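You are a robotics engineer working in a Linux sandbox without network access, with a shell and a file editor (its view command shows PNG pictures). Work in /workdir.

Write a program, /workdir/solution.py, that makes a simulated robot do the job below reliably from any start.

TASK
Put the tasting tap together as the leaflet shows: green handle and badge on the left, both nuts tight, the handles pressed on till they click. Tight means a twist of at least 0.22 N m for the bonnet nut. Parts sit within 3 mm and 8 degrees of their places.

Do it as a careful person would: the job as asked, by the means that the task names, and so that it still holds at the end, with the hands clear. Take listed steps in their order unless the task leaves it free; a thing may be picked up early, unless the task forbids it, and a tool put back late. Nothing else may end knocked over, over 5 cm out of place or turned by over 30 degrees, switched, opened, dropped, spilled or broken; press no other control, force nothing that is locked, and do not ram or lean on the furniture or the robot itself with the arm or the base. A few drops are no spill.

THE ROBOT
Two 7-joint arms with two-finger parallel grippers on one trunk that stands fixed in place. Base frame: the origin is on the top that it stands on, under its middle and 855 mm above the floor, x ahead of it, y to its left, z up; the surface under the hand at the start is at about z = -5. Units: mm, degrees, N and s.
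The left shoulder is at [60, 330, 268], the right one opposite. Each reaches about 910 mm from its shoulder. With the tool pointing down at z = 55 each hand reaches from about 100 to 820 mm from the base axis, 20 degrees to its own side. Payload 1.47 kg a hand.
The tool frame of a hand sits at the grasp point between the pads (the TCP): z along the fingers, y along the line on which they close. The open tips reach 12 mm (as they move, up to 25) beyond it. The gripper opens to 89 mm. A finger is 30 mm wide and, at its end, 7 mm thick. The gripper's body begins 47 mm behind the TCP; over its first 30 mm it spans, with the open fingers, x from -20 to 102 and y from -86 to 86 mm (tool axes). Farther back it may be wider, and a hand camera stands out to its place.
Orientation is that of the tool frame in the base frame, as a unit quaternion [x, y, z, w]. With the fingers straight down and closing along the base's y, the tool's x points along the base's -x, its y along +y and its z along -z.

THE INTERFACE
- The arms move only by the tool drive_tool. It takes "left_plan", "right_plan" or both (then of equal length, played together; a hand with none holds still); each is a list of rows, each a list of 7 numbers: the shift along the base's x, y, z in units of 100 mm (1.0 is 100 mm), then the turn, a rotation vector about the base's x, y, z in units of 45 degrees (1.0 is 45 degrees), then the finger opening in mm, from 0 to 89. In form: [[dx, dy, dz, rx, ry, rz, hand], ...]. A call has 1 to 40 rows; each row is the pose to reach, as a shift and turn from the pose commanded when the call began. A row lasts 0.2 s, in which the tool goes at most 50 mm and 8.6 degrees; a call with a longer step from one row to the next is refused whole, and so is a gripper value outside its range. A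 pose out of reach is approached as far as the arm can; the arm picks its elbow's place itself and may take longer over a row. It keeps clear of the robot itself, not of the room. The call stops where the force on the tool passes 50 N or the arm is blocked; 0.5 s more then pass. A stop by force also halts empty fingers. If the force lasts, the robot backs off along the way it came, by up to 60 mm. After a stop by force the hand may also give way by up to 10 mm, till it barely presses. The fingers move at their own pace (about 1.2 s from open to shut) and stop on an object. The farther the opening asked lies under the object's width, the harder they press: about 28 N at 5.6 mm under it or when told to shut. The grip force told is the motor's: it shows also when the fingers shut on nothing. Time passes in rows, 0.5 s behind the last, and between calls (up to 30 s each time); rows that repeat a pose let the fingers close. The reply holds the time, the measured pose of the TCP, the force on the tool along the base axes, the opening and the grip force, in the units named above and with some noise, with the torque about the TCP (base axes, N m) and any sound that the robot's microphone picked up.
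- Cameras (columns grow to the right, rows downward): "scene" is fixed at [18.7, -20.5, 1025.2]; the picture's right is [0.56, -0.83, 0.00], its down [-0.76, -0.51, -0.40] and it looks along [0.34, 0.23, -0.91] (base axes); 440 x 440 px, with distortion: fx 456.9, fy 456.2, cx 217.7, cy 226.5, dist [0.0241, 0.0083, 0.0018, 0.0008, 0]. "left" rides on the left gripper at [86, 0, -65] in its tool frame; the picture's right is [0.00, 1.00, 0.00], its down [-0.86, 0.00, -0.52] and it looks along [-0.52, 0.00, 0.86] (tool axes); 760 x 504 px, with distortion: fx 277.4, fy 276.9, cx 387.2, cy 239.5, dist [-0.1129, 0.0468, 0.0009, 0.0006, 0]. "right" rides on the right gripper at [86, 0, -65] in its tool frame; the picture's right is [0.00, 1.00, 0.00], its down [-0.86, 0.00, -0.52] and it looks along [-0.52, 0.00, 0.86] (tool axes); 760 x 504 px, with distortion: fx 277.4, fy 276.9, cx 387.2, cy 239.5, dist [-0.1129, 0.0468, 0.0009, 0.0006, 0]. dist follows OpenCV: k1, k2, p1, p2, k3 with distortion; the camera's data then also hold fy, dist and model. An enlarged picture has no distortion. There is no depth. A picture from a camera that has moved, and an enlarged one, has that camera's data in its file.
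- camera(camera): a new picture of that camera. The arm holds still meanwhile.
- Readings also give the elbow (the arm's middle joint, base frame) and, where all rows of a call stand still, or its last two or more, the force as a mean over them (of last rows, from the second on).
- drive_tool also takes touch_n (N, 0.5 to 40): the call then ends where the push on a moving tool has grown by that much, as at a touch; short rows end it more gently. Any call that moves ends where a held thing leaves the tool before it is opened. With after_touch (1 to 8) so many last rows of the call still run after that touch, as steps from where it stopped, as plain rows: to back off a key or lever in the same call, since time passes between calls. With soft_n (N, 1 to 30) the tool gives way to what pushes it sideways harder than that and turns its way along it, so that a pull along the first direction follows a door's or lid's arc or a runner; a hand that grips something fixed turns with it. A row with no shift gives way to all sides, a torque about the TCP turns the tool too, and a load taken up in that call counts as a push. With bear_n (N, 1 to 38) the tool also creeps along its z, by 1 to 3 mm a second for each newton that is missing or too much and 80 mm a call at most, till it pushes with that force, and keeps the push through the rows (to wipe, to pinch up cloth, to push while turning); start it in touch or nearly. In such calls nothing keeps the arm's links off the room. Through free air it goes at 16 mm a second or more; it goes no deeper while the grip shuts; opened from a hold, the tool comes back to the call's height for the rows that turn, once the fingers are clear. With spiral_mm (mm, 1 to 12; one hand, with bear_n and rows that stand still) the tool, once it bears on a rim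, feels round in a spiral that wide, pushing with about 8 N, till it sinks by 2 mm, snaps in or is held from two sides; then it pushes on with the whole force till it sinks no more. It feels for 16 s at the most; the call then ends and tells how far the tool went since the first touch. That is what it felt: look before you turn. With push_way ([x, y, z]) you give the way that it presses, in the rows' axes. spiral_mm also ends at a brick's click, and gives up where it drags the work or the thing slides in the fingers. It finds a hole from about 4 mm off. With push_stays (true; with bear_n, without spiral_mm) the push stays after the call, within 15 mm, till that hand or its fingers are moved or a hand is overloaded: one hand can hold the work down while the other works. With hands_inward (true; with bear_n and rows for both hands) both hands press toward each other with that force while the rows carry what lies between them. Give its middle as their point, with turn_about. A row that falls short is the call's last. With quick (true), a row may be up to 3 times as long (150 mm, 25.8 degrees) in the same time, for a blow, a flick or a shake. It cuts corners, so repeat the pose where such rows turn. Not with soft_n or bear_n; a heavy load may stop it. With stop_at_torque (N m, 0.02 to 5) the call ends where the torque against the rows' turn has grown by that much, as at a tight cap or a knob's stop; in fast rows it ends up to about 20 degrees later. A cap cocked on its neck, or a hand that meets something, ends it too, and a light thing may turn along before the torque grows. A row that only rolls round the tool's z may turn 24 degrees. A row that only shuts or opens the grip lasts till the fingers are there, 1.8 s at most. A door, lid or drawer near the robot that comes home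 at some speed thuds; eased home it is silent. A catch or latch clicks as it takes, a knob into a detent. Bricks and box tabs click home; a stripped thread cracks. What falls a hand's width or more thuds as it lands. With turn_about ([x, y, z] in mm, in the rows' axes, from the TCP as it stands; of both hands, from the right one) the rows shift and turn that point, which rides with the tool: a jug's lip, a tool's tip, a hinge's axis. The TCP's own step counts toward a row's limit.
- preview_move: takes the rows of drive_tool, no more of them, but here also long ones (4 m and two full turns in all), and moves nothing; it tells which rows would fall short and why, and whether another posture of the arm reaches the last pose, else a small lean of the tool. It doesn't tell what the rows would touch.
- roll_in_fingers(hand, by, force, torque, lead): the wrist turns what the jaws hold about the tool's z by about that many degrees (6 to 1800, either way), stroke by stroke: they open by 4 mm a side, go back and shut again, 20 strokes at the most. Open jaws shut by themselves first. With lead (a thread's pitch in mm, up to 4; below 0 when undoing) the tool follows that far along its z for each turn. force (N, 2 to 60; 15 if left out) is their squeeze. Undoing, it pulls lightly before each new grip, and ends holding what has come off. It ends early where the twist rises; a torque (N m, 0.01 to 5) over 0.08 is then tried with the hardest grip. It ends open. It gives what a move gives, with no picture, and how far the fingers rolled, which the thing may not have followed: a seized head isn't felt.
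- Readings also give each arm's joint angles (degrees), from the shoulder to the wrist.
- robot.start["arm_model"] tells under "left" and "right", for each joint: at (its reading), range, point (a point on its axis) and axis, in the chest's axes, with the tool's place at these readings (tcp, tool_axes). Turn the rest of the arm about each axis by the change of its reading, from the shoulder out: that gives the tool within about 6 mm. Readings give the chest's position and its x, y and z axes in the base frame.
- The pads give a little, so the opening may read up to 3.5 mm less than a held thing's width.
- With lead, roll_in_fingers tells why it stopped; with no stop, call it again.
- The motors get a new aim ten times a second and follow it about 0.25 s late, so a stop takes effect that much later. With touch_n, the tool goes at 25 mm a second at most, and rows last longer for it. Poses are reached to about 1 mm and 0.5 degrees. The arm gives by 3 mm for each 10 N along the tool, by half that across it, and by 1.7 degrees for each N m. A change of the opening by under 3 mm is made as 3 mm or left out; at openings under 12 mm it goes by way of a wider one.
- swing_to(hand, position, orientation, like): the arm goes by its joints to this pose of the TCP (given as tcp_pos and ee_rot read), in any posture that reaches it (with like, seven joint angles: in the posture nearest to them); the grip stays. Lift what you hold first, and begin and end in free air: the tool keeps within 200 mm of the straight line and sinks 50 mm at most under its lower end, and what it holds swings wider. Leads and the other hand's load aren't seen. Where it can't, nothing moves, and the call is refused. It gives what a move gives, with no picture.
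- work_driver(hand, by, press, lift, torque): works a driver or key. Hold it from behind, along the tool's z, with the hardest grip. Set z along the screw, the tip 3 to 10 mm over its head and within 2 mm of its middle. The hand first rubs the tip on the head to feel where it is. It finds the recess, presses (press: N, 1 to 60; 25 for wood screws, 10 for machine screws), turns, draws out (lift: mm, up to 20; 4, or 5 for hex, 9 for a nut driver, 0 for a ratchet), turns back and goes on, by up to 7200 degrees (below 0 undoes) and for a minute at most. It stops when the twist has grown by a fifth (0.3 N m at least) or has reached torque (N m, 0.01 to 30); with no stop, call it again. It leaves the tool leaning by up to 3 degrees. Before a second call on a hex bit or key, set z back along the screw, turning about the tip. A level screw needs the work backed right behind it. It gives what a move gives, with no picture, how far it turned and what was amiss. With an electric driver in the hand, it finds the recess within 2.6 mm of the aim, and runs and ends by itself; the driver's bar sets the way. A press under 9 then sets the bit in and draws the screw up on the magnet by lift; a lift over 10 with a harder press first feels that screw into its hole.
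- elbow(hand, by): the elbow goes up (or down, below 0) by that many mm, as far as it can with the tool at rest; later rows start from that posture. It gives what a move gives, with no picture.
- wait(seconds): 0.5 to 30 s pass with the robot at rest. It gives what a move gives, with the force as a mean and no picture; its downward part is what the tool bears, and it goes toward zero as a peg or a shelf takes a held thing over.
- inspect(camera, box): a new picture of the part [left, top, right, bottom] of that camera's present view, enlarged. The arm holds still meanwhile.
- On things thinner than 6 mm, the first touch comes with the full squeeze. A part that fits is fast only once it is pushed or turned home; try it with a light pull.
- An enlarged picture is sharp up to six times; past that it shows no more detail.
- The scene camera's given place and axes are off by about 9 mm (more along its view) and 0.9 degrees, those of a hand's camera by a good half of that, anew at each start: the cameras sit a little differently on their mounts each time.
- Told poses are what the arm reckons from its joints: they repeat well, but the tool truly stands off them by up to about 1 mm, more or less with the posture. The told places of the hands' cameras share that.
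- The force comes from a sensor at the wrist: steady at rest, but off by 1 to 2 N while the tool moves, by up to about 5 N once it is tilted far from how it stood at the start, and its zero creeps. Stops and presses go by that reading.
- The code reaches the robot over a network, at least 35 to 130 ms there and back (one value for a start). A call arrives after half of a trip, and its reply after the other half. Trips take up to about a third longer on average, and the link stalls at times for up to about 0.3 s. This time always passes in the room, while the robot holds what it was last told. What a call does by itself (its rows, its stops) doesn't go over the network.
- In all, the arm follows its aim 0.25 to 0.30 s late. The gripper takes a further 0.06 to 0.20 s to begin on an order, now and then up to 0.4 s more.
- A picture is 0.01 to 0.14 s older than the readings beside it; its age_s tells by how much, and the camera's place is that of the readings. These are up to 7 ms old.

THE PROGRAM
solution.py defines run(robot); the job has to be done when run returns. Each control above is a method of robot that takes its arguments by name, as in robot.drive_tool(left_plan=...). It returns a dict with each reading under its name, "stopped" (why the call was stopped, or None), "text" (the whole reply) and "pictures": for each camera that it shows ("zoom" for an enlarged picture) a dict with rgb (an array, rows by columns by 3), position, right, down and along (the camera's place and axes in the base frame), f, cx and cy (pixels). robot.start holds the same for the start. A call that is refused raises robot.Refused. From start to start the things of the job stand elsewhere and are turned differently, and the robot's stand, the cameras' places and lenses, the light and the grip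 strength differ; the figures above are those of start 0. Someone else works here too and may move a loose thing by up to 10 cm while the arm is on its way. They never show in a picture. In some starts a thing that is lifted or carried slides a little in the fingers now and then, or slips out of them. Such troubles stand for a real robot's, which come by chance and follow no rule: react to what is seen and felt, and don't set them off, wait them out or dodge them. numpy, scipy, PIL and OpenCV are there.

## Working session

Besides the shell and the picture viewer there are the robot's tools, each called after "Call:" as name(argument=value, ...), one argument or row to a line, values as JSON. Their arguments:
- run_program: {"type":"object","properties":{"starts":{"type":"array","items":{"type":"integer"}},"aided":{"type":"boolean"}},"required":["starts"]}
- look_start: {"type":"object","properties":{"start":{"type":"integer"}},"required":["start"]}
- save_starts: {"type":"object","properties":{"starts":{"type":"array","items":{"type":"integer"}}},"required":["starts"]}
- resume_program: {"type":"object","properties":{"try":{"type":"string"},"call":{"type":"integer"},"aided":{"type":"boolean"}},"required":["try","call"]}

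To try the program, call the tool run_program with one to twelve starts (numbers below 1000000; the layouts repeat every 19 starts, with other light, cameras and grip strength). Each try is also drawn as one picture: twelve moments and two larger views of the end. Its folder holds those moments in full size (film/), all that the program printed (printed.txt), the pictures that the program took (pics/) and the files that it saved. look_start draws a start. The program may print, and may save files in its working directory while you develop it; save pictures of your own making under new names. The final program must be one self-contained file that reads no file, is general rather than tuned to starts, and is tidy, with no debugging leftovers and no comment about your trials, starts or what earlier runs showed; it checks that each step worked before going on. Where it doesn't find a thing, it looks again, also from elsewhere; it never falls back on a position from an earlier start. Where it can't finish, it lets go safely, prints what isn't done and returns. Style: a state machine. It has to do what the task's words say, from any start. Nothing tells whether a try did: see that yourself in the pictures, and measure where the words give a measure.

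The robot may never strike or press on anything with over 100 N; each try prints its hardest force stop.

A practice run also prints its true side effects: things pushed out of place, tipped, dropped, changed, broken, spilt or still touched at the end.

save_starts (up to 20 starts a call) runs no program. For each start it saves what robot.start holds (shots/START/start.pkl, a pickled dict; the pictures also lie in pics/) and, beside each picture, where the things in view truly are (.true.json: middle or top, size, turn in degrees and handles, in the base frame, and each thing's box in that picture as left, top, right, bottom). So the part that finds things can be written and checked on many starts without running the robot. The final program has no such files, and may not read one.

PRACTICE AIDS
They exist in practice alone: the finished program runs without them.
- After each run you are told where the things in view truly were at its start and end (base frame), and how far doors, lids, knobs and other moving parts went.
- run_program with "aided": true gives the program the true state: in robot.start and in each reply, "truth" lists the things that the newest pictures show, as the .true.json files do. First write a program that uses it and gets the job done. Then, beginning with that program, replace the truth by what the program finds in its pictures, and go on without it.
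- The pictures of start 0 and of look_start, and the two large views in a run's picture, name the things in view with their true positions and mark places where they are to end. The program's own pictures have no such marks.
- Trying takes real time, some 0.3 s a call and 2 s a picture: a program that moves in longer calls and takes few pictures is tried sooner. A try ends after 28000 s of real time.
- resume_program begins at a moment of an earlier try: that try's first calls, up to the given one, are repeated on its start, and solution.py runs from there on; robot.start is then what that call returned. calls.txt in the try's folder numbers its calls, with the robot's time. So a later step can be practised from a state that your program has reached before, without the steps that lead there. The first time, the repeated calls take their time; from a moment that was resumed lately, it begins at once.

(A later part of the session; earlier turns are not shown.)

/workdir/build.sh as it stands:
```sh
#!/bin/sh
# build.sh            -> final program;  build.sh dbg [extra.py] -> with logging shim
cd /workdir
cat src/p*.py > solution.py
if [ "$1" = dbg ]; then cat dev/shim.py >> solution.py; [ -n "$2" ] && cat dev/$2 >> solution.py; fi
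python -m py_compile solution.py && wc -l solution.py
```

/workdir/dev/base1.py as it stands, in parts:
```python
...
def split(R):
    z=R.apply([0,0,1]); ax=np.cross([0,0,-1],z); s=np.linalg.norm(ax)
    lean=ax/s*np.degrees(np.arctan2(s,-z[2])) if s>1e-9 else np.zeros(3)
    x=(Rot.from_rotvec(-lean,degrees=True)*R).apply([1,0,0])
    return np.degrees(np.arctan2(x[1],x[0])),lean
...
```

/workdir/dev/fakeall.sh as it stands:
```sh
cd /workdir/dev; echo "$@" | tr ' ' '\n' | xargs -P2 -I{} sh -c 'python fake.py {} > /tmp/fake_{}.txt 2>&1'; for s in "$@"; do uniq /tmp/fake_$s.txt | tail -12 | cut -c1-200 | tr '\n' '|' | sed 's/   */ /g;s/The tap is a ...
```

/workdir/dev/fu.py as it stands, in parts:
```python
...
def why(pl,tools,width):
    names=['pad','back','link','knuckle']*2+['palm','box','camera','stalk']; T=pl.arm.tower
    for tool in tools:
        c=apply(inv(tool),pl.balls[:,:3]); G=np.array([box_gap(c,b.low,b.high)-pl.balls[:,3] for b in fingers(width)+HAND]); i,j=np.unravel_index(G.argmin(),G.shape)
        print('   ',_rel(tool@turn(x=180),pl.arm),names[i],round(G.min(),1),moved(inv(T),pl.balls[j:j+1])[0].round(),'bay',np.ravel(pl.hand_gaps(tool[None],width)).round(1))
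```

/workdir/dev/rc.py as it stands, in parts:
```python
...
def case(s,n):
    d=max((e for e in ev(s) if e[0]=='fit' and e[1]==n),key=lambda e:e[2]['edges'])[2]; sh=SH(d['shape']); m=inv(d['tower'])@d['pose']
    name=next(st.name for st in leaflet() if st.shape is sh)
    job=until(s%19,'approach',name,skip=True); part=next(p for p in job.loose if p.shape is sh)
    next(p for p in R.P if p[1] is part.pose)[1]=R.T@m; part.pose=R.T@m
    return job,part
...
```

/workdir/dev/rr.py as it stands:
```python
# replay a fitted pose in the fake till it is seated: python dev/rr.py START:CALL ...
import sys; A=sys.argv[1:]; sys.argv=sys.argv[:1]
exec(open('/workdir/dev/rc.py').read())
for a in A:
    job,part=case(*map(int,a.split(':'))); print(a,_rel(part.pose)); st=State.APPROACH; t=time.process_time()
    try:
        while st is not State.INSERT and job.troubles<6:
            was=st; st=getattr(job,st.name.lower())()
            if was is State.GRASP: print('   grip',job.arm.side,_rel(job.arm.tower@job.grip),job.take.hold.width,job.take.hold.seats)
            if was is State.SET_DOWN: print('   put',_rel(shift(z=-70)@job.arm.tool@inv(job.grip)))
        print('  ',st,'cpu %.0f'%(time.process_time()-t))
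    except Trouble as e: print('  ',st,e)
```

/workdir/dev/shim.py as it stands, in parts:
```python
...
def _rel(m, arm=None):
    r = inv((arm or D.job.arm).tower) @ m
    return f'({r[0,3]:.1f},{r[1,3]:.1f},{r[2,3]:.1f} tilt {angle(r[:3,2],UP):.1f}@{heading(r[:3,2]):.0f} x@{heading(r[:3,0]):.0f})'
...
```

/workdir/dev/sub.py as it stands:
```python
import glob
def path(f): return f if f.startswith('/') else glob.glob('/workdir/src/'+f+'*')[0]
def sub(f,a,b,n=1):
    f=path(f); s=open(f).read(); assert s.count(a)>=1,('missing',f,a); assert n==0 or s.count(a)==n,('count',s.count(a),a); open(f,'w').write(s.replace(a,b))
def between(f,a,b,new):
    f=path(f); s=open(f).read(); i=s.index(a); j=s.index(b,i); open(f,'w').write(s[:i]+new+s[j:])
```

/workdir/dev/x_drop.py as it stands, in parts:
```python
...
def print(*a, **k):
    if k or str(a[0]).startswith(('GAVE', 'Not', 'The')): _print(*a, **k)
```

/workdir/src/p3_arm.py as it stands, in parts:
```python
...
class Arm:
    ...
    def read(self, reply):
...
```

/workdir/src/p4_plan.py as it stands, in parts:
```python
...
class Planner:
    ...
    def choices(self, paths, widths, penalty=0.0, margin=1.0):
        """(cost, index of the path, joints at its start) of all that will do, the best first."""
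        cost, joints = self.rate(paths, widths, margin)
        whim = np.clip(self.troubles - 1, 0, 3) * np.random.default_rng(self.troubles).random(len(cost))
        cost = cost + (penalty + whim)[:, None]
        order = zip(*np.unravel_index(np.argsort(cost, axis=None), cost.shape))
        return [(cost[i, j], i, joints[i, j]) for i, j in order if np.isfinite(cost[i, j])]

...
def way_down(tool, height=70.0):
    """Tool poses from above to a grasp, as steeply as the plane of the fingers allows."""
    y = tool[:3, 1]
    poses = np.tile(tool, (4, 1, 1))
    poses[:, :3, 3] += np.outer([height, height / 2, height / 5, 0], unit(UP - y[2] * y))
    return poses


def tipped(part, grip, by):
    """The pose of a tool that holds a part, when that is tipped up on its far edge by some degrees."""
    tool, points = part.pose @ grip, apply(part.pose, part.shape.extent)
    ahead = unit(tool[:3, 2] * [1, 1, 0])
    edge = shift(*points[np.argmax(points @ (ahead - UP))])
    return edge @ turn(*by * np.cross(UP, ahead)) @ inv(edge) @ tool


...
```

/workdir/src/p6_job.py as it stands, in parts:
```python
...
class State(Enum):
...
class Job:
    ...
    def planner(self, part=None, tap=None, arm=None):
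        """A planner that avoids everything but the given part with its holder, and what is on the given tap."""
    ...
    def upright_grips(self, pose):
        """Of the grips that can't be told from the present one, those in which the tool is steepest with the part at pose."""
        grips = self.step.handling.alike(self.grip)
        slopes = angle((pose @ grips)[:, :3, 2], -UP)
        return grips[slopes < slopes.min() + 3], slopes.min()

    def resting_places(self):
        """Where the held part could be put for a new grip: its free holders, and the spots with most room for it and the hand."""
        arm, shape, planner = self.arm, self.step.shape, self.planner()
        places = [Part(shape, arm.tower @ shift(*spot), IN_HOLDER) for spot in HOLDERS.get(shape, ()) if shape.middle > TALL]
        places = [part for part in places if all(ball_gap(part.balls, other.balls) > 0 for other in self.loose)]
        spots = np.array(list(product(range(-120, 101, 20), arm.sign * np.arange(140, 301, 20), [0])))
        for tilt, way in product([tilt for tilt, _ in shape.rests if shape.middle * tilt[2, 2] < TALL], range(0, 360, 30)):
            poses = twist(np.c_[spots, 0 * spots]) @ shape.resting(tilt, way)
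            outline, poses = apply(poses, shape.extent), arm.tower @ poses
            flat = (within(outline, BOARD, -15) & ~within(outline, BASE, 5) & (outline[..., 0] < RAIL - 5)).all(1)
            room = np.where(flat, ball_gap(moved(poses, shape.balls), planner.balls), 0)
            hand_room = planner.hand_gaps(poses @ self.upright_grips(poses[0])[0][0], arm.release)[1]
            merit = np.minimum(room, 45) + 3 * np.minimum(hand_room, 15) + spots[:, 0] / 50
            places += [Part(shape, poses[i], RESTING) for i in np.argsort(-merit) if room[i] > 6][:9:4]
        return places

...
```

```bash
cd /workdir && cat > /tmp/t.py <<'E'
import sys; A=sys.argv[1:]; sys.argv=sys.argv[:1]
exec(open('/workdir/dev/rc.py').read())
for a in A:
    job,part=case(*map(int,a.split(':'))); print(a,_rel(part.pose))
    st=State.APPROACH
    while st is not State.SET_DOWN and st is not State.INSERT: st=getattr(job,st.name.lower())()
    arm=job.arm
    for rest in job.resting_places():
        grips,slope=job.upright_grips(rest.pose)
        for tip in (0,35,55,75):
          if slope-tip<95 and (tip==0 or tip<slope-20):
            t=tipped(rest,grips[0],tip); print('  ',_rel(rest.pose),tip,len(job.planner(rest).choices(np.array([way_down(t)]),[74,88])),end=''); why(job.planner(rest),[t],88)
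E
python /tmp/t.py 92:108 84:108 2>&1 | cut -c1-170| tail -40; python dev/rc.py 84:1416
```

```text
92:108 (32.1,253.4,28.2 tilt 168.6@136 x@6)
   (80.0,201.9,30.1 tilt 166.0@-90 x@0) 0 0    (80.0,272.7,26.0 tilt 14.0@90 x@-90) knuckle -0.7 [-10. 280.  71.   5.] bay [ 2.  -0.7]
   (60.0,201.9,30.1 tilt 166.0@-90 x@0) 0 0    (60.0,272.7,26.0 tilt 14.0@90 x@-90) link -9.0 [-10. 280.  66.   5.] bay [10.3 -9. ]
   (80.0,238.1,30.1 tilt 166.0@90 x@180) 0 0    (80.0,167.3,26.0 tilt 14.0@-90 x@90) box -3.0 [ 58.  72. 163.  29.] bay [ 2. -3.]
   (80.0,198.1,30.1 tilt 166.0@90 x@180) 0 0    (80.0,127.3,26.0 tilt 14.0@-90 x@90) palm -28.5 [ 58.  72. 163.  29.] bay [  2.  -28.5]
   (61.0,198.3,30.1 tilt 166.0@120 x@-150) 0 0    (96.4,137.0,26.0 tilt 14.0@-60 x@120) palm -16.3 [ 58.  72. 163.  29.] bay [ -6.3 -19.5]
   (61.0,201.7,30.1 tilt 166.0@-120 x@-30) 0 0    (96.4,263.0,26.0 tilt 14.0@60 x@-120) knuckle 29.6 [-10. 280.  71.   5.] bay [ -6.3 -19.5]
84:108 (-195.0,95.3,15.6 tilt 177.8@-28 x@-2)
   (80.0,200.0,0.0 tilt 0.0@0 x@0) 35 0    (80.0,260.6,78.8 tilt 85.0@90 x@90) link 11.8 [-10. 280.  71.   5.] bay [ 27.  -37.3]
   (80.0,200.0,0.0 tilt 0.0@0 x@0) 55 0    (80.0,225.0,123.5 tilt 65.0@90 x@90) knuckle 50.1 [-10. 280.  71.   5.] bay [32.9  4.3]
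   (80.0,200.0,0.0 tilt 0.0@0 x@0) 75 0    (80.0,176.2,153.3 tilt 45.0@90 x@90) pad 58.9 [ 58.  72. 163.  29.] bay [55.5 39.3]
   (60.0,220.0,0.0 tilt 0.0@0 x@0) 35 0    (60.0,280.6,78.8 tilt 85.0@90 x@90) back 7.0 [-10. 280.  66.   5.] bay [ 43.6 -57.3]
   (60.0,220.0,0.0 tilt 0.0@0 x@0) 55 0    (60.0,245.0,123.5 tilt 65.0@90 x@90) link 41.5 [-10. 280.  71.   5.] bay [ 50.6 -15.7]
   (60.0,220.0,0.0 tilt 0.0@0 x@0) 75 0    (60.0,196.2,153.3 tilt 45.0@90 x@90) pad 61.2 [-10. 190.  71.   5.] bay [69.3 38.3]
   (80.0,200.0,0.0 tilt 0.0@0 x@180) 35 0    (80.0,139.4,78.8 tilt 85.0@-90 x@-90) palm -40.0 [58.  0. 98. 27.] bay [ 27. -40.]
   (80.0,200.0,0.0 tilt 0.0@0 x@180) 55 0    (80.0,175.0,123.5 tilt 65.0@-90 x@-90) palm -47.3 [ 58.  72. 163.  29.] bay [ 32.9 -47.3]
   (80.0,200.0,0.0 tilt 0.0@0 x@180) 75 0    (80.0,223.8,153.3 tilt 45.0@-90 x@-90) camera -18.2 [ 58.  72. 163.  29.] bay [ 55.5 -18.2]
   (60.0,220.0,0.0 tilt 0.0@0 x@180) 35 0    (60.0,159.4,78.8 tilt 85.0@-90 x@-90) palm -32.4 [58.  0. 72. 27.] bay [ 43.6 -32.4]
   (60.0,220.0,0.0 tilt 0.0@0 x@180) 55 0    (60.0,195.0,123.5 tilt 65.0@-90 x@-90) palm -38.8 [ 58.  72. 163.  29.] bay [ 50.6 -38.8]
   (60.0,220.0,0.0 tilt 0.0@0 x@180) 75 0    (60.0,243.8,153.3 tilt 45.0@-90 x@-90) camera -6.6 [ 58.  72. 163.  29.] bay [69.3 -6.6]
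   (80.0,221.9,30.1 tilt 166.0@-90 x@0) 0 0    (80.0,149.1,67.2 tilt 46.0@-90 x@90) palm -44.3 [ 58.  43. 163.  29.] bay [ 23.6 -44.3]
   (60.0,201.9,30.1 tilt 166.0@-90 x@0) 0 0    (60.0,129.1,67.2 tilt 46.0@-90 x@90) palm -45.8 [ 58.  43. 163.  29.] bay [ 36.2 -45.8]
   (80.0,198.1,30.1 tilt 166.0@90 x@180) 0 0    (80.0,270.9,67.2 tilt 46.0@90 x@-90) link 16.5 [-10. 280.  71.   5.] bay [ 23.6 -15.4]
   (80.0,238.1,30.1 tilt 166.0@90 x@180) 0 0    (80.0,310.9,67.2 tilt 46.0@90 x@-90) back 32.5 [-10. 280.  71.   5.] bay [ 23.6 -55.4]
   (61.0,198.3,30.1 tilt 166.0@120 x@-150) 0 0    (24.6,261.4,67.2 tilt 46.0@120 x@-60) palm 15.4 [-10. 280.  71.   5.] bay [ 47.8 -12.7]
   (61.0,201.7,30.1 tilt 166.0@-120 x@-30) 0 0    (24.6,138.6,67.2 tilt 46.0@-120 x@60) palm -36.2 [-30.  58. 168.  15.] bay [ 37.7 -36.2]
84:1416 (98.4,-207.9,9.3 tilt 86.2@-62 x@-62)
   right tools 830 tips ok 8 rest ok 74 both 0 takes 0 routes 0
   left tools 830 tips ok 8 rest ok 74 both 0 takes 0 routes 0
```

```bash
cd /workdir && cat > /tmp/e.py <<'E'
exec(open('/workdir/dev/sub.py').read())
sub('p6','range(-120, 101, 20), arm.sign','range(-120, 101, 10), arm.sign')
sub('p6',"if room[i] > 6][:9:4]","if room[i] > 6][:15:7]")
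E
python /tmp/e.py; python dev/rr.py 92:108 2>&1 | tail; sh dev/fakeall.sh 11 15 17 12; ./build.sh dbg; cp -r src /tmp/src_026
```

```text
92:108 (32.1,253.4,28.2 tilt 168.6@136 x@6)
   grip left (-0.0,-70.0,-9.3 tilt 0.0@31 x@90) 74 False
   State.SET_DOWN there is no place to put the drip grid down
11: OK| robot 657 s, cpu 39 s, calls 423|
15: HIDDEN insert white handle NUT 0.0|OK| robot 719 s, cpu 94 s, calls 458|
17: OK| robot 657 s, cpu 42 s, calls 421|
12: OK| robot 661 s, cpu 40 s, calls 423|
1764 solution.py
```

Call:
run_program(
  starts=[100,101,102,103,105,106,108,109,111,112,114,116],
)

```text
start 100: the program ran to its end; ended at 954 s after 512 calls; force stops 0; side effects: none; picture: runs/026_start100/film.png
truly, at the start (base frame, mm): drip grid middle [424.0, 312.0, 16.0], turned -82.0 degrees; tap lever middle [317.0, 352.0, 39.0], turned -82.0 degrees; seal ring middle [233.0, 340.0, 16.0], turned -82.0 degrees; tap badge middle [493.0, -163.0, 33.0], turned -82.0 degrees; tap lever middle [330.0, 263.0, 39.0], turned -82.0 degrees; seal ring middle [246.0, 251.0, 16.0], turned -82.0 degrees; tap badge middle [481.0, -79.0, 33.0], turned -82.0 degrees; bonnet nut middle [291.0, -81.0, 11.0], turned 28.0 degrees; tap handle middle [382.0, -161.0, 13.0], turned 15.0 degrees; bonnet nut middle [334.0, -217.0, 11.0], turned -98.0 degrees; tap handle middle [382.0, -93.0, 43.0], turned -82.0 degrees; tap tower middle [367.0, 77.0, 103.0], turned -82.0 degrees; tap leaflet middle [610.0, 265.0, 125.0], turned -85.0 degrees; blue work board middle [362.0, 76.0, 10.0], turned -82.0 degrees; crown cap middle [463.0, -385.0, 265.0], turned -68.0 degrees; crown cap middle [559.0, -363.0, 265.0], turned -44.0 degrees
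truly, at the end (base frame, mm): drip grid middle [312.0, 69.0, 28.0], turned -82.0 degrees; tap lever middle [329.0, 130.0, 199.0], turned -141.0 degrees; seal ring middle [329.0, 129.0, 196.0], turned -53.0 degrees; tap badge middle [422.0, 112.0, 223.0], turned -82.0 degrees; tap lever middle [346.0, 14.0, 199.0], turned -156.0 degrees; seal ring middle [346.0, 15.0, 196.0], turned -35.0 degrees; tap badge middle [431.0, 58.0, 223.0], turned -82.0 degrees; bonnet nut middle [329.0, 130.0, 193.0], turned -7.0 degrees; tap handle middle [329.0, 130.0, 260.0], turned -85.0 degrees; bonnet nut middle [346.0, 15.0, 193.0], turned -29.0 degrees; tap handle middle [346.0, 14.0, 260.0], turned -82.0 degrees; crown cap middle [463.0, -385.0, 265.0], turned -68.0 degrees; crown cap middle [559.0, -363.0, 265.0], turned -44.0 degrees; crown cap middle [511.0, -514.0, 265.0], turned -90.0 degrees; crown cap middle [674.0, -418.0, 265.0], turned -70.0 degrees; crown cap middle [599.0, -479.0, 265.0], turned -104.0 degrees
truly, parts that move: right curtain slides from 0 (shut) to 806 (open) mm: 644.6 at the start, 644.6 to 644.6 on the way, 644.6 at the end; ring pull turns from 0 (shut) to 85 (open) degrees: -0 at the start, -0 to -0 on the way, -0 at the end
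CARRY: the right arm stopped on its way (stopped (right hand): the held thing left the tool; the commanded pose is now the measured one)
CHECK: the green handle isn't on its seat
The tap is assembled.

start 101: the program ran to its end; ended at 892 s after 489 calls; force stops 0; side effects: none; picture: runs/026_start101/film.png
truly, at the start (base frame, mm): drip grid middle [425.0, 315.0, 23.0], turned -81.0 degrees; tap lever middle [317.0, 353.0, 45.0], turned -81.0 degrees; seal ring middle [233.0, 340.0, 23.0], turned -81.0 degrees; tap badge middle [501.0, -159.0, 40.0], turned -81.0 degrees; tap lever middle [331.0, 264.0, 45.0], turned -81.0 degrees; seal ring middle [247.0, 251.0, 23.0], turned -81.0 degrees; tap badge middle [487.0, -75.0, 40.0], turned -81.0 degrees; bonnet nut middle [326.0, -108.0, 18.0], turned -168.0 degrees; tap handle middle [402.0, -175.0, 50.0], turned -81.0 degrees; bonnet nut middle [361.0, -262.0, 18.0], turned 126.0 degrees; tap handle middle [389.0, -91.0, 50.0], turned -81.0 degrees; tap tower middle [371.0, 78.0, 110.0], turned -81.0 degrees; crown cap middle [475.0, -382.0, 272.0], turned -67.0 degrees; crown cap middle [570.0, -359.0, 272.0], turned -43.0 degrees; blue work board middle [367.0, 78.0, 16.0], turned -81.0 degrees; tap leaflet middle [610.0, 284.0, 131.0], turned -83.0 degrees
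truly, at the end (base frame, mm): drip grid middle [318.0, 70.0, 35.0], turned -81.0 degrees; tap lever middle [333.0, 131.0, 205.0], turned -141.0 degrees; seal ring middle [333.0, 131.0, 203.0], turned -52.0 degrees; tap badge middle [426.0, 114.0, 230.0], turned -81.0 degrees; tap lever middle [351.0, 16.0, 205.0], turned -157.0 degrees; seal ring middle [351.0, 17.0, 203.0], turned -6.0 degrees; tap badge middle [435.0, 61.0, 230.0], turned -81.0 degrees; bonnet nut middle [333.0, 131.0, 200.0], turned 179.0 degrees; tap handle middle [333.0, 131.0, 267.0], turned -96.0 degrees; bonnet nut middle [351.0, 16.0, 200.0], turned -164.0 degrees; tap handle middle [351.0, 16.0, 267.0], turned -80.0 degrees; crown cap middle [475.0, -382.0, 272.0], turned -67.0 degrees; crown cap middle [570.0, -359.0, 272.0], turned -43.0 degrees; crown cap middle [524.0, -510.0, 272.0], turned -89.0 degrees; crown cap middle [612.0, -474.0, 272.0], turned -103.0 degrees; crown cap middle [685.0, -411.0, 272.0], turned -69.0 degrees
truly, parts that move: ring pull turns from 0 (shut) to 85 (open) degrees: -0 at the start, -0 to -0 on the way, -0 at the end; right curtain slides from 0 (shut) to 806 (open) mm: 644.6 at the start, 644.6 to 644.6 on the way, 644.6 at the end
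GRASP: the drip grid is no longer where it was
The tap is assembled.

start 102: the simulator could not run this start; take another

start 103: the program ran to its end; ended at 967 s after 508 calls; force stops 0; side effects: none; picture: runs/026_start103/film.png
truly, at the start (base frame, mm): drip grid middle [514.0, 245.0, 22.0], turned -96.0 degrees; tap lever middle [420.0, 309.0, 44.0], turned -96.0 degrees; seal ring middle [335.0, 318.0, 22.0], turned -96.0 degrees; tap badge middle [466.0, -233.0, 39.0], turned -96.0 degrees; tap lever middle [411.0, 220.0, 44.0], turned -96.0 degrees; seal ring middle [326.0, 228.0, 22.0], turned -96.0 degrees; tap badge middle [475.0, -148.0, 39.0], turned -96.0 degrees; bonnet nut middle [299.0, -125.0, 17.0], turned 69.0 degrees; tap handle middle [392.0, -244.0, 18.0], turned 89.0 degrees; bonnet nut middle [296.0, -237.0, 17.0], turned -18.0 degrees; tap handle middle [408.0, -141.0, 18.0], turned 111.0 degrees; tap tower middle [402.0, 30.0, 109.0], turned -96.0 degrees; crown cap middle [384.0, -442.0, 271.0], turned -82.0 degrees; crown cap middle [482.0, -444.0, 271.0], turned -58.0 degrees; blue work board middle [397.0, 30.0, 15.0], turned -96.0 degrees; beer bottle middle [384.0, -442.0, 135.0], turned -82.0 degrees
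truly, at the end (base frame, mm): drip grid middle [347.0, 35.0, 34.0], turned -96.0 degrees; tap badge middle [465.0, 50.0, 229.0], turned -96.0 degrees; tap lever middle [366.0, -26.0, 204.0], turned -110.0 degrees; seal ring middle [366.0, -26.0, 202.0], turned -92.0 degrees; tap badge middle [459.0, -4.0, 229.0], turned -96.0 degrees; bonnet nut middle [378.0, 90.0, 199.0], turned 34.0 degrees; tap handle middle [378.0, 90.0, 266.0], turned -140.0 degrees; bonnet nut middle [366.0, -25.0, 199.0], turned -53.0 degrees; tap handle middle [366.0, -26.0, 266.0], turned -79.0 degrees; crown cap middle [482.0, -444.0, 271.0], turned -58.0 degrees; beer bottle middle [384.0, -442.0, 135.0], turned -82.0 degrees; beer bottle middle [482.0, -444.0, 135.0], turned -58.0 degrees; tap tower middle [402.0, 29.0, 109.0], turned -96.0 degrees; tap leaflet middle [681.0, 165.0, 130.0], turned -98.0 degrees; right curtain middle [274.0, 648.0, 357.0], slid to 644.6 (shut 0.0, open 806.0); wheat beer can middle [268.0, -482.0, 81.0], turned -108.0 degrees
truly, parts that move: ring pull turns from 0 (shut) to 85 (open) degrees: -0 at the start, -0 to -0 on the way, -0 at the end; right curtain slides from 0 (shut) to 806 (open) mm: 644.6 at the start, 644.6 to 644.6 on the way, 644.6 at the end
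INSERT: the white badge doesn't go in
The tap is assembled.

start 105: the program ran to its end; ended at 963 s after 493 calls; force stops 0; side effects: none; picture: runs/026_start105/film.png
truly, at the start (base frame, mm): drip grid middle [494.0, 321.0, 21.0], turned -90.0 degrees; tap lever middle [394.0, 376.0, 43.0], turned -90.0 degrees; seal ring middle [309.0, 376.0, 21.0], turned -90.0 degrees; tap badge middle [492.0, -159.0, 38.0], turned -90.0 degrees; tap lever middle [394.0, 286.0, 43.0], turned -90.0 degrees; seal ring middle [309.0, 286.0, 21.0], turned -90.0 degrees; tap badge middle [492.0, -74.0, 38.0], turned -90.0 degrees; bonnet nut middle [293.0, -58.0, 16.0], turned 81.0 degrees; tap handle middle [387.0, -184.0, 18.0], turned -56.0 degrees; bonnet nut middle [289.0, -175.0, 16.0], turned -104.0 degrees; tap handle middle [372.0, -53.0, 18.0], turned 95.0 degrees; tap tower middle [403.0, 96.0, 108.0], turned -90.0 degrees; crown cap middle [429.0, -375.0, 270.0], turned -76.0 degrees; blue work board middle [398.0, 96.0, 14.0], turned -90.0 degrees; tap leaflet middle [673.0, 258.0, 130.0], turned -91.0 degrees; crown cap middle [527.0, -367.0, 270.0], turned -52.0 degrees
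truly, at the end (base frame, mm): drip grid middle [349.0, 99.0, 33.0], turned -91.0 degrees; tap lever middle [376.0, 156.0, 203.0], turned -141.0 degrees; seal ring middle [374.0, 40.0, 201.0], turned 165.0 degrees; tap badge middle [465.0, 123.0, 228.0], turned -91.0 degrees; tap lever middle [373.0, 40.0, 203.0], turned -90.0 degrees; seal ring middle [376.0, 157.0, 201.0], turned -76.0 degrees; tap badge middle [464.0, 69.0, 228.0], turned -91.0 degrees; bonnet nut middle [376.0, 156.0, 198.0], turned 45.0 degrees; tap handle middle [376.0, 156.0, 265.0], turned -175.0 degrees; bonnet nut middle [373.0, 40.0, 198.0], turned -153.0 degrees; tap handle middle [373.0, 40.0, 265.0], turned -131.0 degrees; crown cap middle [429.0, -375.0, 270.0], turned -76.0 degrees; crown cap middle [527.0, -367.0, 270.0], turned -52.0 degrees; ring pull middle [317.0, -426.0, 161.0], turned to -0.0 degrees (shut 0.0, open 85.0); beer bottle middle [429.0, -375.0, 134.0], turned -76.0 degrees; beer bottle middle [527.0, -367.0, 134.0], turned -52.0 degrees
truly, parts that move: ring pull turns from 0 (shut) to 85 (open) degrees: -0 at the start, -0 to -0 on the way, -0 at the end; right curtain slides from 0 (shut) to 806 (open) mm: 644.6 at the start, 644.6 to 644.6 on the way, 644.6 at the end
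INSERT: the green badge doesn't go in
The tap is assembled.

start 106: the program ran to its end; ended at 883 s after 476 calls; force stops 0; side effects: none; picture: runs/026_start106/film.png
truly, at the start (base frame, mm): drip grid middle [442.0, 321.0, 21.0], turned -83.0 degrees; tap lever middle [336.0, 364.0, 44.0], turned -83.0 degrees; seal ring middle [252.0, 354.0, 21.0], turned -83.0 degrees; tap badge middle [499.0, -156.0, 38.0], turned -83.0 degrees; tap lever middle [347.0, 274.0, 44.0], turned -83.0 degrees; seal ring middle [263.0, 264.0, 21.0], turned -83.0 degrees; tap badge middle [489.0, -71.0, 38.0], turned -83.0 degrees; bonnet nut middle [295.0, -94.0, 16.0], turned -83.0 degrees; tap handle middle [480.0, -262.0, 14.0], turned -23.0 degrees; bonnet nut middle [382.0, -224.0, 16.0], turned -40.0 degrees; tap handle middle [390.0, -83.0, 48.0], turned -83.0 degrees; tap tower middle [380.0, 87.0, 108.0], turned -83.0 degrees; blue work board middle [375.0, 86.0, 15.0], turned -83.0 degrees; crown cap middle [464.0, -377.0, 270.0], turned -69.0 degrees; tap leaflet middle [622.0, 285.0, 130.0], turned -85.0 degrees; crown cap middle [560.0, -358.0, 270.0], turned -45.0 degrees
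truly, at the end (base frame, mm): drip grid middle [325.0, 81.0, 33.0], turned -83.0 degrees; tap lever middle [343.0, 141.0, 204.0], turned -141.0 degrees; seal ring middle [357.0, 26.0, 201.0], turned 152.0 degrees; tap badge middle [436.0, 120.0, 228.0], turned -83.0 degrees; tap lever middle [357.0, 26.0, 204.0], turned -143.0 degrees; tap badge middle [442.0, 67.0, 228.0], turned -83.0 degrees; bonnet nut middle [343.0, 141.0, 198.0], turned -113.0 degrees; tap handle middle [343.0, 141.0, 265.0], turned -110.0 degrees; bonnet nut middle [357.0, 26.0, 198.0], turned 16.0 degrees; tap handle middle [357.0, 26.0, 265.0], turned -83.0 degrees; crown cap middle [464.0, -377.0, 270.0], turned -69.0 degrees; crown cap middle [560.0, -358.0, 270.0], turned -45.0 degrees; crown cap middle [508.0, -507.0, 270.0], turned -91.0 degrees; crown cap middle [597.0, -474.0, 270.0], turned -105.0 degrees; crown cap middle [673.0, -415.0, 270.0], turned -71.0 degrees; ring pull middle [358.0, -442.0, 161.0], turned to -0.0 degrees (shut 0.0, open 85.0)
truly, parts that move: right curtain slides from 0 (shut) to 806 (open) mm: 644.6 at the start, 644.6 to 644.6 on the way, 644.6 at the end; ring pull turns from 0 (shut) to 85 (open) degrees: -0 at the start, -0 to -0 on the way, -0 at the end
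The tap is assembled.

start 108: the program ran to its end; ended at 901 s after 497 calls; force stops 0; side effects: none; picture: runs/026_start108/film.png
truly, at the start (base frame, mm): drip grid middle [517.0, 141.0, 20.0], turned -105.0 degrees; tap lever middle [435.0, 220.0, 42.0], turned -105.0 degrees; seal ring middle [352.0, 242.0, 20.0], turned -105.0 degrees; tap badge middle [394.0, -323.0, 37.0], turned -105.0 degrees; tap lever middle [411.0, 133.0, 42.0], turned -105.0 degrees; seal ring middle [329.0, 155.0, 20.0], turned -105.0 degrees; tap badge middle [415.0, -240.0, 37.0], turned -105.0 degrees; bonnet nut middle [227.0, -190.0, 15.0], turned -105.0 degrees; tap handle middle [297.0, -297.0, 47.0], turned -105.0 degrees; bonnet nut middle [227.0, -276.0, 15.0], turned -128.0 degrees; tap handle middle [319.0, -215.0, 47.0], turned -105.0 degrees; tap tower middle [372.0, -53.0, 107.0], turned -105.0 degrees; blue work board middle [367.0, -52.0, 13.0], turned -105.0 degrees; tap leaflet middle [686.0, 53.0, 128.0], turned -105.0 degrees; beer bottle middle [278.0, -515.0, 133.0], turned -91.0 degrees; beer bottle middle [375.0, -533.0, 133.0], turned -67.0 degrees
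truly, at the end (base frame, mm): drip grid middle [320.0, -38.0, 32.0], turned -105.0 degrees; tap lever middle [358.0, 11.0, 202.0], turned -167.0 degrees; seal ring middle [328.0, -101.0, 200.0], turned 159.0 degrees; tap badge middle [438.0, -42.0, 227.0], turned -105.0 degrees; tap lever middle [328.0, -101.0, 202.0], turned -105.0 degrees; tap badge middle [424.0, -95.0, 227.0], turned -105.0 degrees; bonnet nut middle [358.0, 11.0, 197.0], turned -169.0 degrees; tap handle middle [358.0, 11.0, 264.0], turned -116.0 degrees; bonnet nut middle [328.0, -101.0, 197.0], turned -161.0 degrees; tap handle middle [328.0, -101.0, 264.0], turned -90.0 degrees; beer bottle middle [278.0, -515.0, 133.0], turned -91.0 degrees; beer bottle middle [375.0, -533.0, 133.0], turned -67.0 degrees; tap tower middle [372.0, -53.0, 107.0], turned -105.0 degrees; tap leaflet middle [686.0, 53.0, 128.0], turned -105.0 degrees; right curtain middle [345.0, 578.0, 355.0], slid to 644.6 (shut 0.0, open 806.0); wheat beer can middle [158.0, -537.0, 79.0], turned -117.0 degrees
truly, parts that move: right curtain slides from 0 (shut) to 806 (open) mm: 644.6 at the start, 644.6 to 644.6 on the way, 644.6 at the end; ring pull turns from 0 (shut) to 85 (open) degrees: -0 at the start, -0 to -0 on the way, -0 at the end
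CARRY: the drip grid isn't seen in the fingers
The tap is assembled.

start 109: the program ran to its end; ended at 854 s after 463 calls; force stops 0; side effects: none; picture: runs/026_start109/film.png
truly, at the start (base frame, mm): drip grid middle [487.0, 173.0, 19.0], turned -102.0 degrees; tap lever middle [400.0, 247.0, 42.0], turned -102.0 degrees; seal ring middle [317.0, 265.0, 19.0], turned -102.0 degrees; tap badge middle [390.0, -297.0, 36.0], turned -102.0 degrees; tap lever middle [382.0, 159.0, 42.0], turned -102.0 degrees; seal ring middle [298.0, 176.0, 19.0], turned -102.0 degrees; tap badge middle [407.0, -214.0, 36.0], turned -102.0 degrees; bonnet nut middle [247.0, -187.0, 14.0], turned 138.0 degrees; tap handle middle [292.0, -277.0, 46.0], turned -102.0 degrees; bonnet nut middle [224.0, -297.0, 14.0], turned -102.0 degrees; tap handle middle [309.0, -193.0, 46.0], turned -102.0 degrees; tap tower middle [353.0, -29.0, 106.0], turned -102.0 degrees; crown cap middle [286.0, -496.0, 268.0], turned -88.0 degrees; crown cap middle [383.0, -508.0, 268.0], turned -64.0 degrees; tap leaflet middle [653.0, 96.0, 128.0], turned -100.0 degrees; blue work board middle [348.0, -28.0, 13.0], turned -102.0 degrees
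truly, at the end (base frame, mm): drip grid middle [299.0, -17.0, 31.0], turned -102.0 degrees; tap lever middle [336.0, 34.0, 202.0], turned -162.0 degrees; seal ring middle [312.0, -80.0, 199.0], turned -71.0 degrees; tap badge middle [417.0, -15.0, 226.0], turned -102.0 degrees; tap lever middle [312.0, -80.0, 202.0], turned -162.0 degrees; tap badge middle [407.0, -68.0, 226.0], turned -102.0 degrees; bonnet nut middle [335.0, 34.0, 196.0], turned -165.0 degrees; tap handle middle [336.0, 34.0, 263.0], turned -117.0 degrees; bonnet nut middle [312.0, -79.0, 196.0], turned -118.0 degrees; tap handle middle [312.0, -80.0, 263.0], turned -87.0 degrees; beer bottle middle [286.0, -496.0, 132.0], turned -88.0 degrees; beer bottle middle [383.0, -508.0, 132.0], turned -64.0 degrees; tap tower middle [353.0, -29.0, 106.0], turned -102.0 degrees; tap leaflet middle [653.0, 96.0, 128.0], turned -100.0 degrees; right curtain middle [290.0, 600.0, 354.0], slid to 644.6 (shut 0.0, open 806.0); wheat beer can middle [167.0, -524.0, 79.0], turned -114.0 degrees
truly, parts that move: ring pull turns from 0 (shut) to 85 (open) degrees: -0 at the start, -0 to -0 on the way, -0 at the end; right curtain slides from 0 (shut) to 806 (open) mm: 644.6 at the start, 644.6 to 644.6 on the way, 644.6 at the end
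The tap is assembled.

start 111: the program ran to its end; ended at 898 s after 482 calls; force stops 0; side effects: none; picture: runs/026_start111/film.png
truly, at the start (base frame, mm): drip grid middle [434.0, 286.0, 21.0], turned -92.0 degrees; tap lever middle [336.0, 345.0, 44.0], turned -92.0 degrees; seal ring middle [251.0, 348.0, 21.0], turned -92.0 degrees; tap badge middle [417.0, -193.0, 39.0], turned -92.0 degrees; tap lever middle [333.0, 255.0, 44.0], turned -92.0 degrees; seal ring middle [248.0, 258.0, 21.0], turned -92.0 degrees; tap badge middle [420.0, -108.0, 39.0], turned -92.0 degrees; bonnet nut middle [209.0, -92.0, 16.0], turned 175.0 degrees; tap handle middle [317.0, -190.0, 48.0], turned -92.0 degrees; bonnet nut middle [222.0, -187.0, 16.0], turned -92.0 degrees; tap handle middle [320.0, -105.0, 48.0], turned -92.0 degrees; tap tower middle [336.0, 65.0, 108.0], turned -92.0 degrees; crown cap middle [446.0, -402.0, 271.0], turned -54.0 degrees; crown cap middle [348.0, -407.0, 271.0], turned -78.0 degrees; blue work board middle [331.0, 65.0, 15.0], turned -92.0 degrees; beer bottle middle [446.0, -402.0, 135.0], turned -54.0 degrees
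truly, at the end (base frame, mm): drip grid middle [281.0, 67.0, 33.0], turned -92.0 degrees; tap badge middle [397.0, 89.0, 229.0], turned -93.0 degrees; tap lever middle [304.0, 8.0, 204.0], turned -92.0 degrees; tap badge middle [395.0, 35.0, 229.0], turned -92.0 degrees; bonnet nut middle [308.0, 124.0, 198.0], turned -164.0 degrees; tap handle middle [308.0, 123.0, 266.0], turned -107.0 degrees; bonnet nut middle [304.0, 8.0, 198.0], turned -94.0 degrees; tap handle middle [304.0, 8.0, 266.0], turned -92.0 degrees; crown cap middle [348.0, -407.0, 271.0], turned -78.0 degrees; crown cap middle [446.0, -402.0, 271.0], turned -54.0 degrees; crown cap middle [372.0, -542.0, 271.0], turned -100.0 degrees; crown cap middle [465.0, -523.0, 271.0], turned -114.0 degrees; crown cap middle [549.0, -476.0, 271.0], turned -80.0 degrees; ring pull middle [234.0, -454.0, 161.0], turned to -0.0 degrees (shut 0.0, open 85.0); beer bottle middle [348.0, -407.0, 135.0], turned -78.0 degrees; beer bottle middle [446.0, -402.0, 135.0], turned -54.0 degrees
truly, parts that move: right curtain slides from 0 (shut) to 806 (open) mm: 644.6 at the start, 644.6 to 644.6 on the way, 644.6 at the end; ring pull turns from 0 (shut) to 85 (open) degrees: -0 at the start, -0 to -0 on the way, -0 at the end
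The tap is assembled.

start 112: the program ran to its end; ended at 897 s after 461 calls; force stops 0; side effects: none; picture: runs/026_start112/film.png
truly, at the start (base frame, mm): drip grid middle [441.0, 311.0, 17.0], turned -85.0 degrees; tap lever middle [336.0, 356.0, 39.0], turned -85.0 degrees; seal ring middle [252.0, 348.0, 17.0], turned -85.0 degrees; tap badge middle [486.0, -167.0, 34.0], turned -85.0 degrees; tap lever middle [345.0, 267.0, 39.0], turned -85.0 degrees; seal ring middle [260.0, 259.0, 17.0], turned -85.0 degrees; tap badge middle [478.0, -82.0, 34.0], turned -85.0 degrees; bonnet nut middle [283.0, -101.0, 12.0], turned -85.0 degrees; tap handle middle [381.0, -194.0, 13.0], turned -18.0 degrees; bonnet nut middle [298.0, -261.0, 12.0], turned 5.0 degrees; tap handle middle [378.0, -92.0, 44.0], turned -85.0 degrees; tap tower middle [372.0, 78.0, 104.0], turned -85.0 degrees; crown cap middle [444.0, -388.0, 266.0], turned -71.0 degrees; blue work board middle [367.0, 78.0, 10.0], turned -85.0 degrees; crown cap middle [541.0, -371.0, 266.0], turned -47.0 degrees; tap leaflet middle [631.0, 210.0, 125.0], turned -85.0 degrees
truly, at the end (base frame, mm): drip grid middle [318.0, 73.0, 29.0], turned -84.0 degrees; tap lever middle [337.0, 133.0, 199.0], turned -143.0 degrees; seal ring middle [348.0, 17.0, 197.0], turned 157.0 degrees; tap badge middle [430.0, 111.0, 224.0], turned -85.0 degrees; tap lever middle [348.0, 17.0, 199.0], turned -145.0 degrees; seal ring middle [337.0, 133.0, 197.0], turned -57.0 degrees; tap badge middle [435.0, 57.0, 224.0], turned -85.0 degrees; bonnet nut middle [337.0, 133.0, 194.0], turned -119.0 degrees; tap handle middle [337.0, 133.0, 261.0], turned -82.0 degrees; bonnet nut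 middle [348.0, 18.0, 194.0], turned 74.0 degrees; tap handle middle [348.0, 17.0, 261.0], turned -83.0 degrees; crown cap middle [444.0, -388.0, 266.0], turned -71.0 degrees; ring pull middle [337.0, -449.0, 156.0], turned to -0.0 degrees (shut 0.0, open 85.0); beer bottle middle [444.0, -388.0, 130.0], turned -71.0 degrees; beer bottle middle [541.0, -371.0, 130.0], turned -47.0 degrees; tap tower middle [372.0, 78.0, 104.0], turned -85.0 degrees
truly, parts that move: ring pull turns from 0 (shut) to 85 (open) degrees: -0 at the start, -0 to -0 on the way, -0 at the end; right curtain slides from 0 (shut) to 806 (open) mm: 644.6 at the start, 644.6 to 644.6 on the way, 644.6 at the end
The tap is assembled.

start 114: the program ran to its end; ended at 868 s after 492 calls; force stops 0; side effects: none; picture: runs/026_start114/film.png
truly, at the start (base frame, mm): drip grid middle [430.0, 403.0, 16.0], turned -86.0 degrees; tap lever middle [326.0, 452.0, 39.0], turned -86.0 degrees; seal ring middle [242.0, 446.0, 16.0], turned -86.0 degrees; tap badge middle [460.0, -76.0, 33.0], turned -86.0 degrees; tap lever middle [332.0, 362.0, 39.0], turned -86.0 degrees; seal ring middle [247.0, 356.0, 16.0], turned -86.0 degrees; tap badge middle [455.0, 9.0, 33.0], turned -86.0 degrees; bonnet nut middle [301.0, -11.0, 11.0], turned -118.0 degrees; tap handle middle [360.0, -82.0, 43.0], turned -86.0 degrees; bonnet nut middle [287.0, -103.0, 11.0], turned -176.0 degrees; tap handle middle [355.0, 2.0, 43.0], turned -86.0 degrees; crown cap middle [413.0, -295.0, 265.0], turned -72.0 degrees; tap tower middle [354.0, 173.0, 103.0], turned -86.0 degrees; right curtain middle [127.0, 763.0, 351.0], slid to 644.6 (shut 0.0, open 806.0); crown cap middle [510.0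, -281.0, 265.0], turned -48.0 degrees; tap leaflet middle [597.0, 374.0, 125.0], turned -86.0 degrees
truly, at the end (base frame, mm): drip grid middle [300.0, 169.0, 28.0], turned -86.0 degrees; tap lever middle [321.0, 229.0, 199.0], turned -147.0 degrees; tap badge middle [412.0, 203.0, 223.0], turned -86.0 degrees; tap lever middle [328.0, 113.0, 199.0], turned -102.0 degrees; tap badge middle [415.0, 149.0, 223.0], turned -86.0 degrees; bonnet nut middle [321.0, 229.0, 193.0], turned -61.0 degrees; tap handle middle [321.0, 229.0, 260.0], turned -116.0 degrees; bonnet nut middle [328.0, 113.0, 193.0], turned 161.0 degrees; tap handle middle [328.0, 113.0, 260.0], turned -86.0 degrees; beer bottle middle [413.0, -295.0, 129.0], turned -72.0 degrees; beer bottle middle [510.0, -281.0, 129.0], turned -48.0 degrees; tap leaflet middle [597.0, 374.0, 125.0], turned -86.0 degrees; tap tower middle [354.0, 173.0, 103.0], turned -86.0 degrees; right curtain middle [127.0, 763.0, 351.0], slid to 644.6 (shut 0.0, open 806.0); wheat beer can middle [305.0, -354.0, 76.0], turned -98.0 degrees
truly, parts that move: right curtain slides from 0 (shut) to 806 (open) mm: 644.6 at the start, 644.6 to 644.6 on the way, 644.6 at the end; ring pull turns from 0 (shut) to 85 (open) degrees: -0 at the start, -0 to -0 on the way, -0 at the end
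The tap is assembled.

start 116: the program ran to its end; ended at 961 s after 510 calls; force stops 0; side effects: none; picture: runs/026_start116/film.png
truly, at the start (base frame, mm): drip grid middle [382.0, 314.0, 20.0], turned -89.0 degrees; tap lever middle [281.0, 368.0, 42.0], turned -89.0 degrees; seal ring middle [196.0, 367.0, 20.0], turned -89.0 degrees; tap badge middle [387.0, -166.0, 37.0], turned -89.0 degrees; tap lever middle [282.0, 278.0, 42.0], turned -89.0 degrees; seal ring middle [197.0, 277.0, 20.0], turned -89.0 degrees; tap badge middle [386.0, -81.0, 37.0], turned -89.0 degrees; bonnet nut middle [221.0, -62.0, 15.0], turned 122.0 degrees; tap handle middle [328.0, -157.0, 16.0], turned 34.0 degrees; bonnet nut middle [215.0, -265.0, 11.0], turned -176.0 degrees; tap handle middle [322.0, -69.0, 16.0], turned -23.0 degrees; crown cap middle [425.0, -374.0, 269.0], turned -51.0 degrees; tap tower middle [294.0, 88.0, 107.0], turned -89.0 degrees; crown cap middle [328.0, -383.0, 269.0], turned -75.0 degrees; crown cap middle [532.0, -443.0, 269.0], turned -77.0 degrees; tap leaflet middle [547.0, 276.0, 129.0], turned -89.0 degrees
truly, at the end (base frame, mm): drip grid middle [238.0, 87.0, 32.0], turned -89.0 degrees; tap lever middle [264.0, 146.0, 202.0], turned -104.0 degrees; seal ring middle [265.0, 30.0, 200.0], turned -59.0 degrees; tap badge middle [354.0, 115.0, 227.0], turned -90.0 degrees; tap lever middle [265.0, 30.0, 202.0], turned -89.0 degrees; tap badge middle [354.0, 61.0, 227.0], turned -89.0 degrees; bonnet nut middle [263.0, 146.0, 197.0], turned 91.0 degrees; tap handle middle [264.0, 146.0, 264.0], turned -56.0 degrees; bonnet nut middle [265.0, 30.0, 197.0], turned 76.0 degrees; tap handle middle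 [265.0, 30.0, 264.0], turned -77.0 degrees; crown cap middle [328.0, -383.0, 269.0], turned -75.0 degrees; crown cap middle [425.0, -374.0, 269.0], turned -51.0 degrees; crown cap middle [358.0, -517.0, 269.0], turned -97.0 degrees; crown cap middle [450.0, -494.0, 269.0], turned -111.0 degrees; crown cap middle [532.0, -443.0, 269.0], turned -77.0 degrees; ring pull middle [216.0, -435.0, 160.0], turned to -0.0 degrees (shut 0.0, open 85.0)
truly, parts that move: right curtain slides from 0 (shut) to 806 (open) mm: 644.6 at the start, 644.6 to 644.6 on the way, 644.6 at the end; ring pull turns from 0 (shut) to 85 (open) degrees: -0 at the start, -0 to -0 on the way, -0 at the end
The tap is assembled.
```

```bash
cd /workdir; for s in 103 105 108; do grep -n TROUBLE runs/026_start$s/log.txt | cut -c1-120; done
```

```text
402:[396 787s] TROUBLE insert white badge Trouble("the white badge doesn't go in")
349:[346 724s] TROUBLE insert green badge Trouble("the green badge doesn't go in")
60:[84 138s] TROUBLE carry drip grid Trouble("the drip grid isn't seen in the fingers")
```

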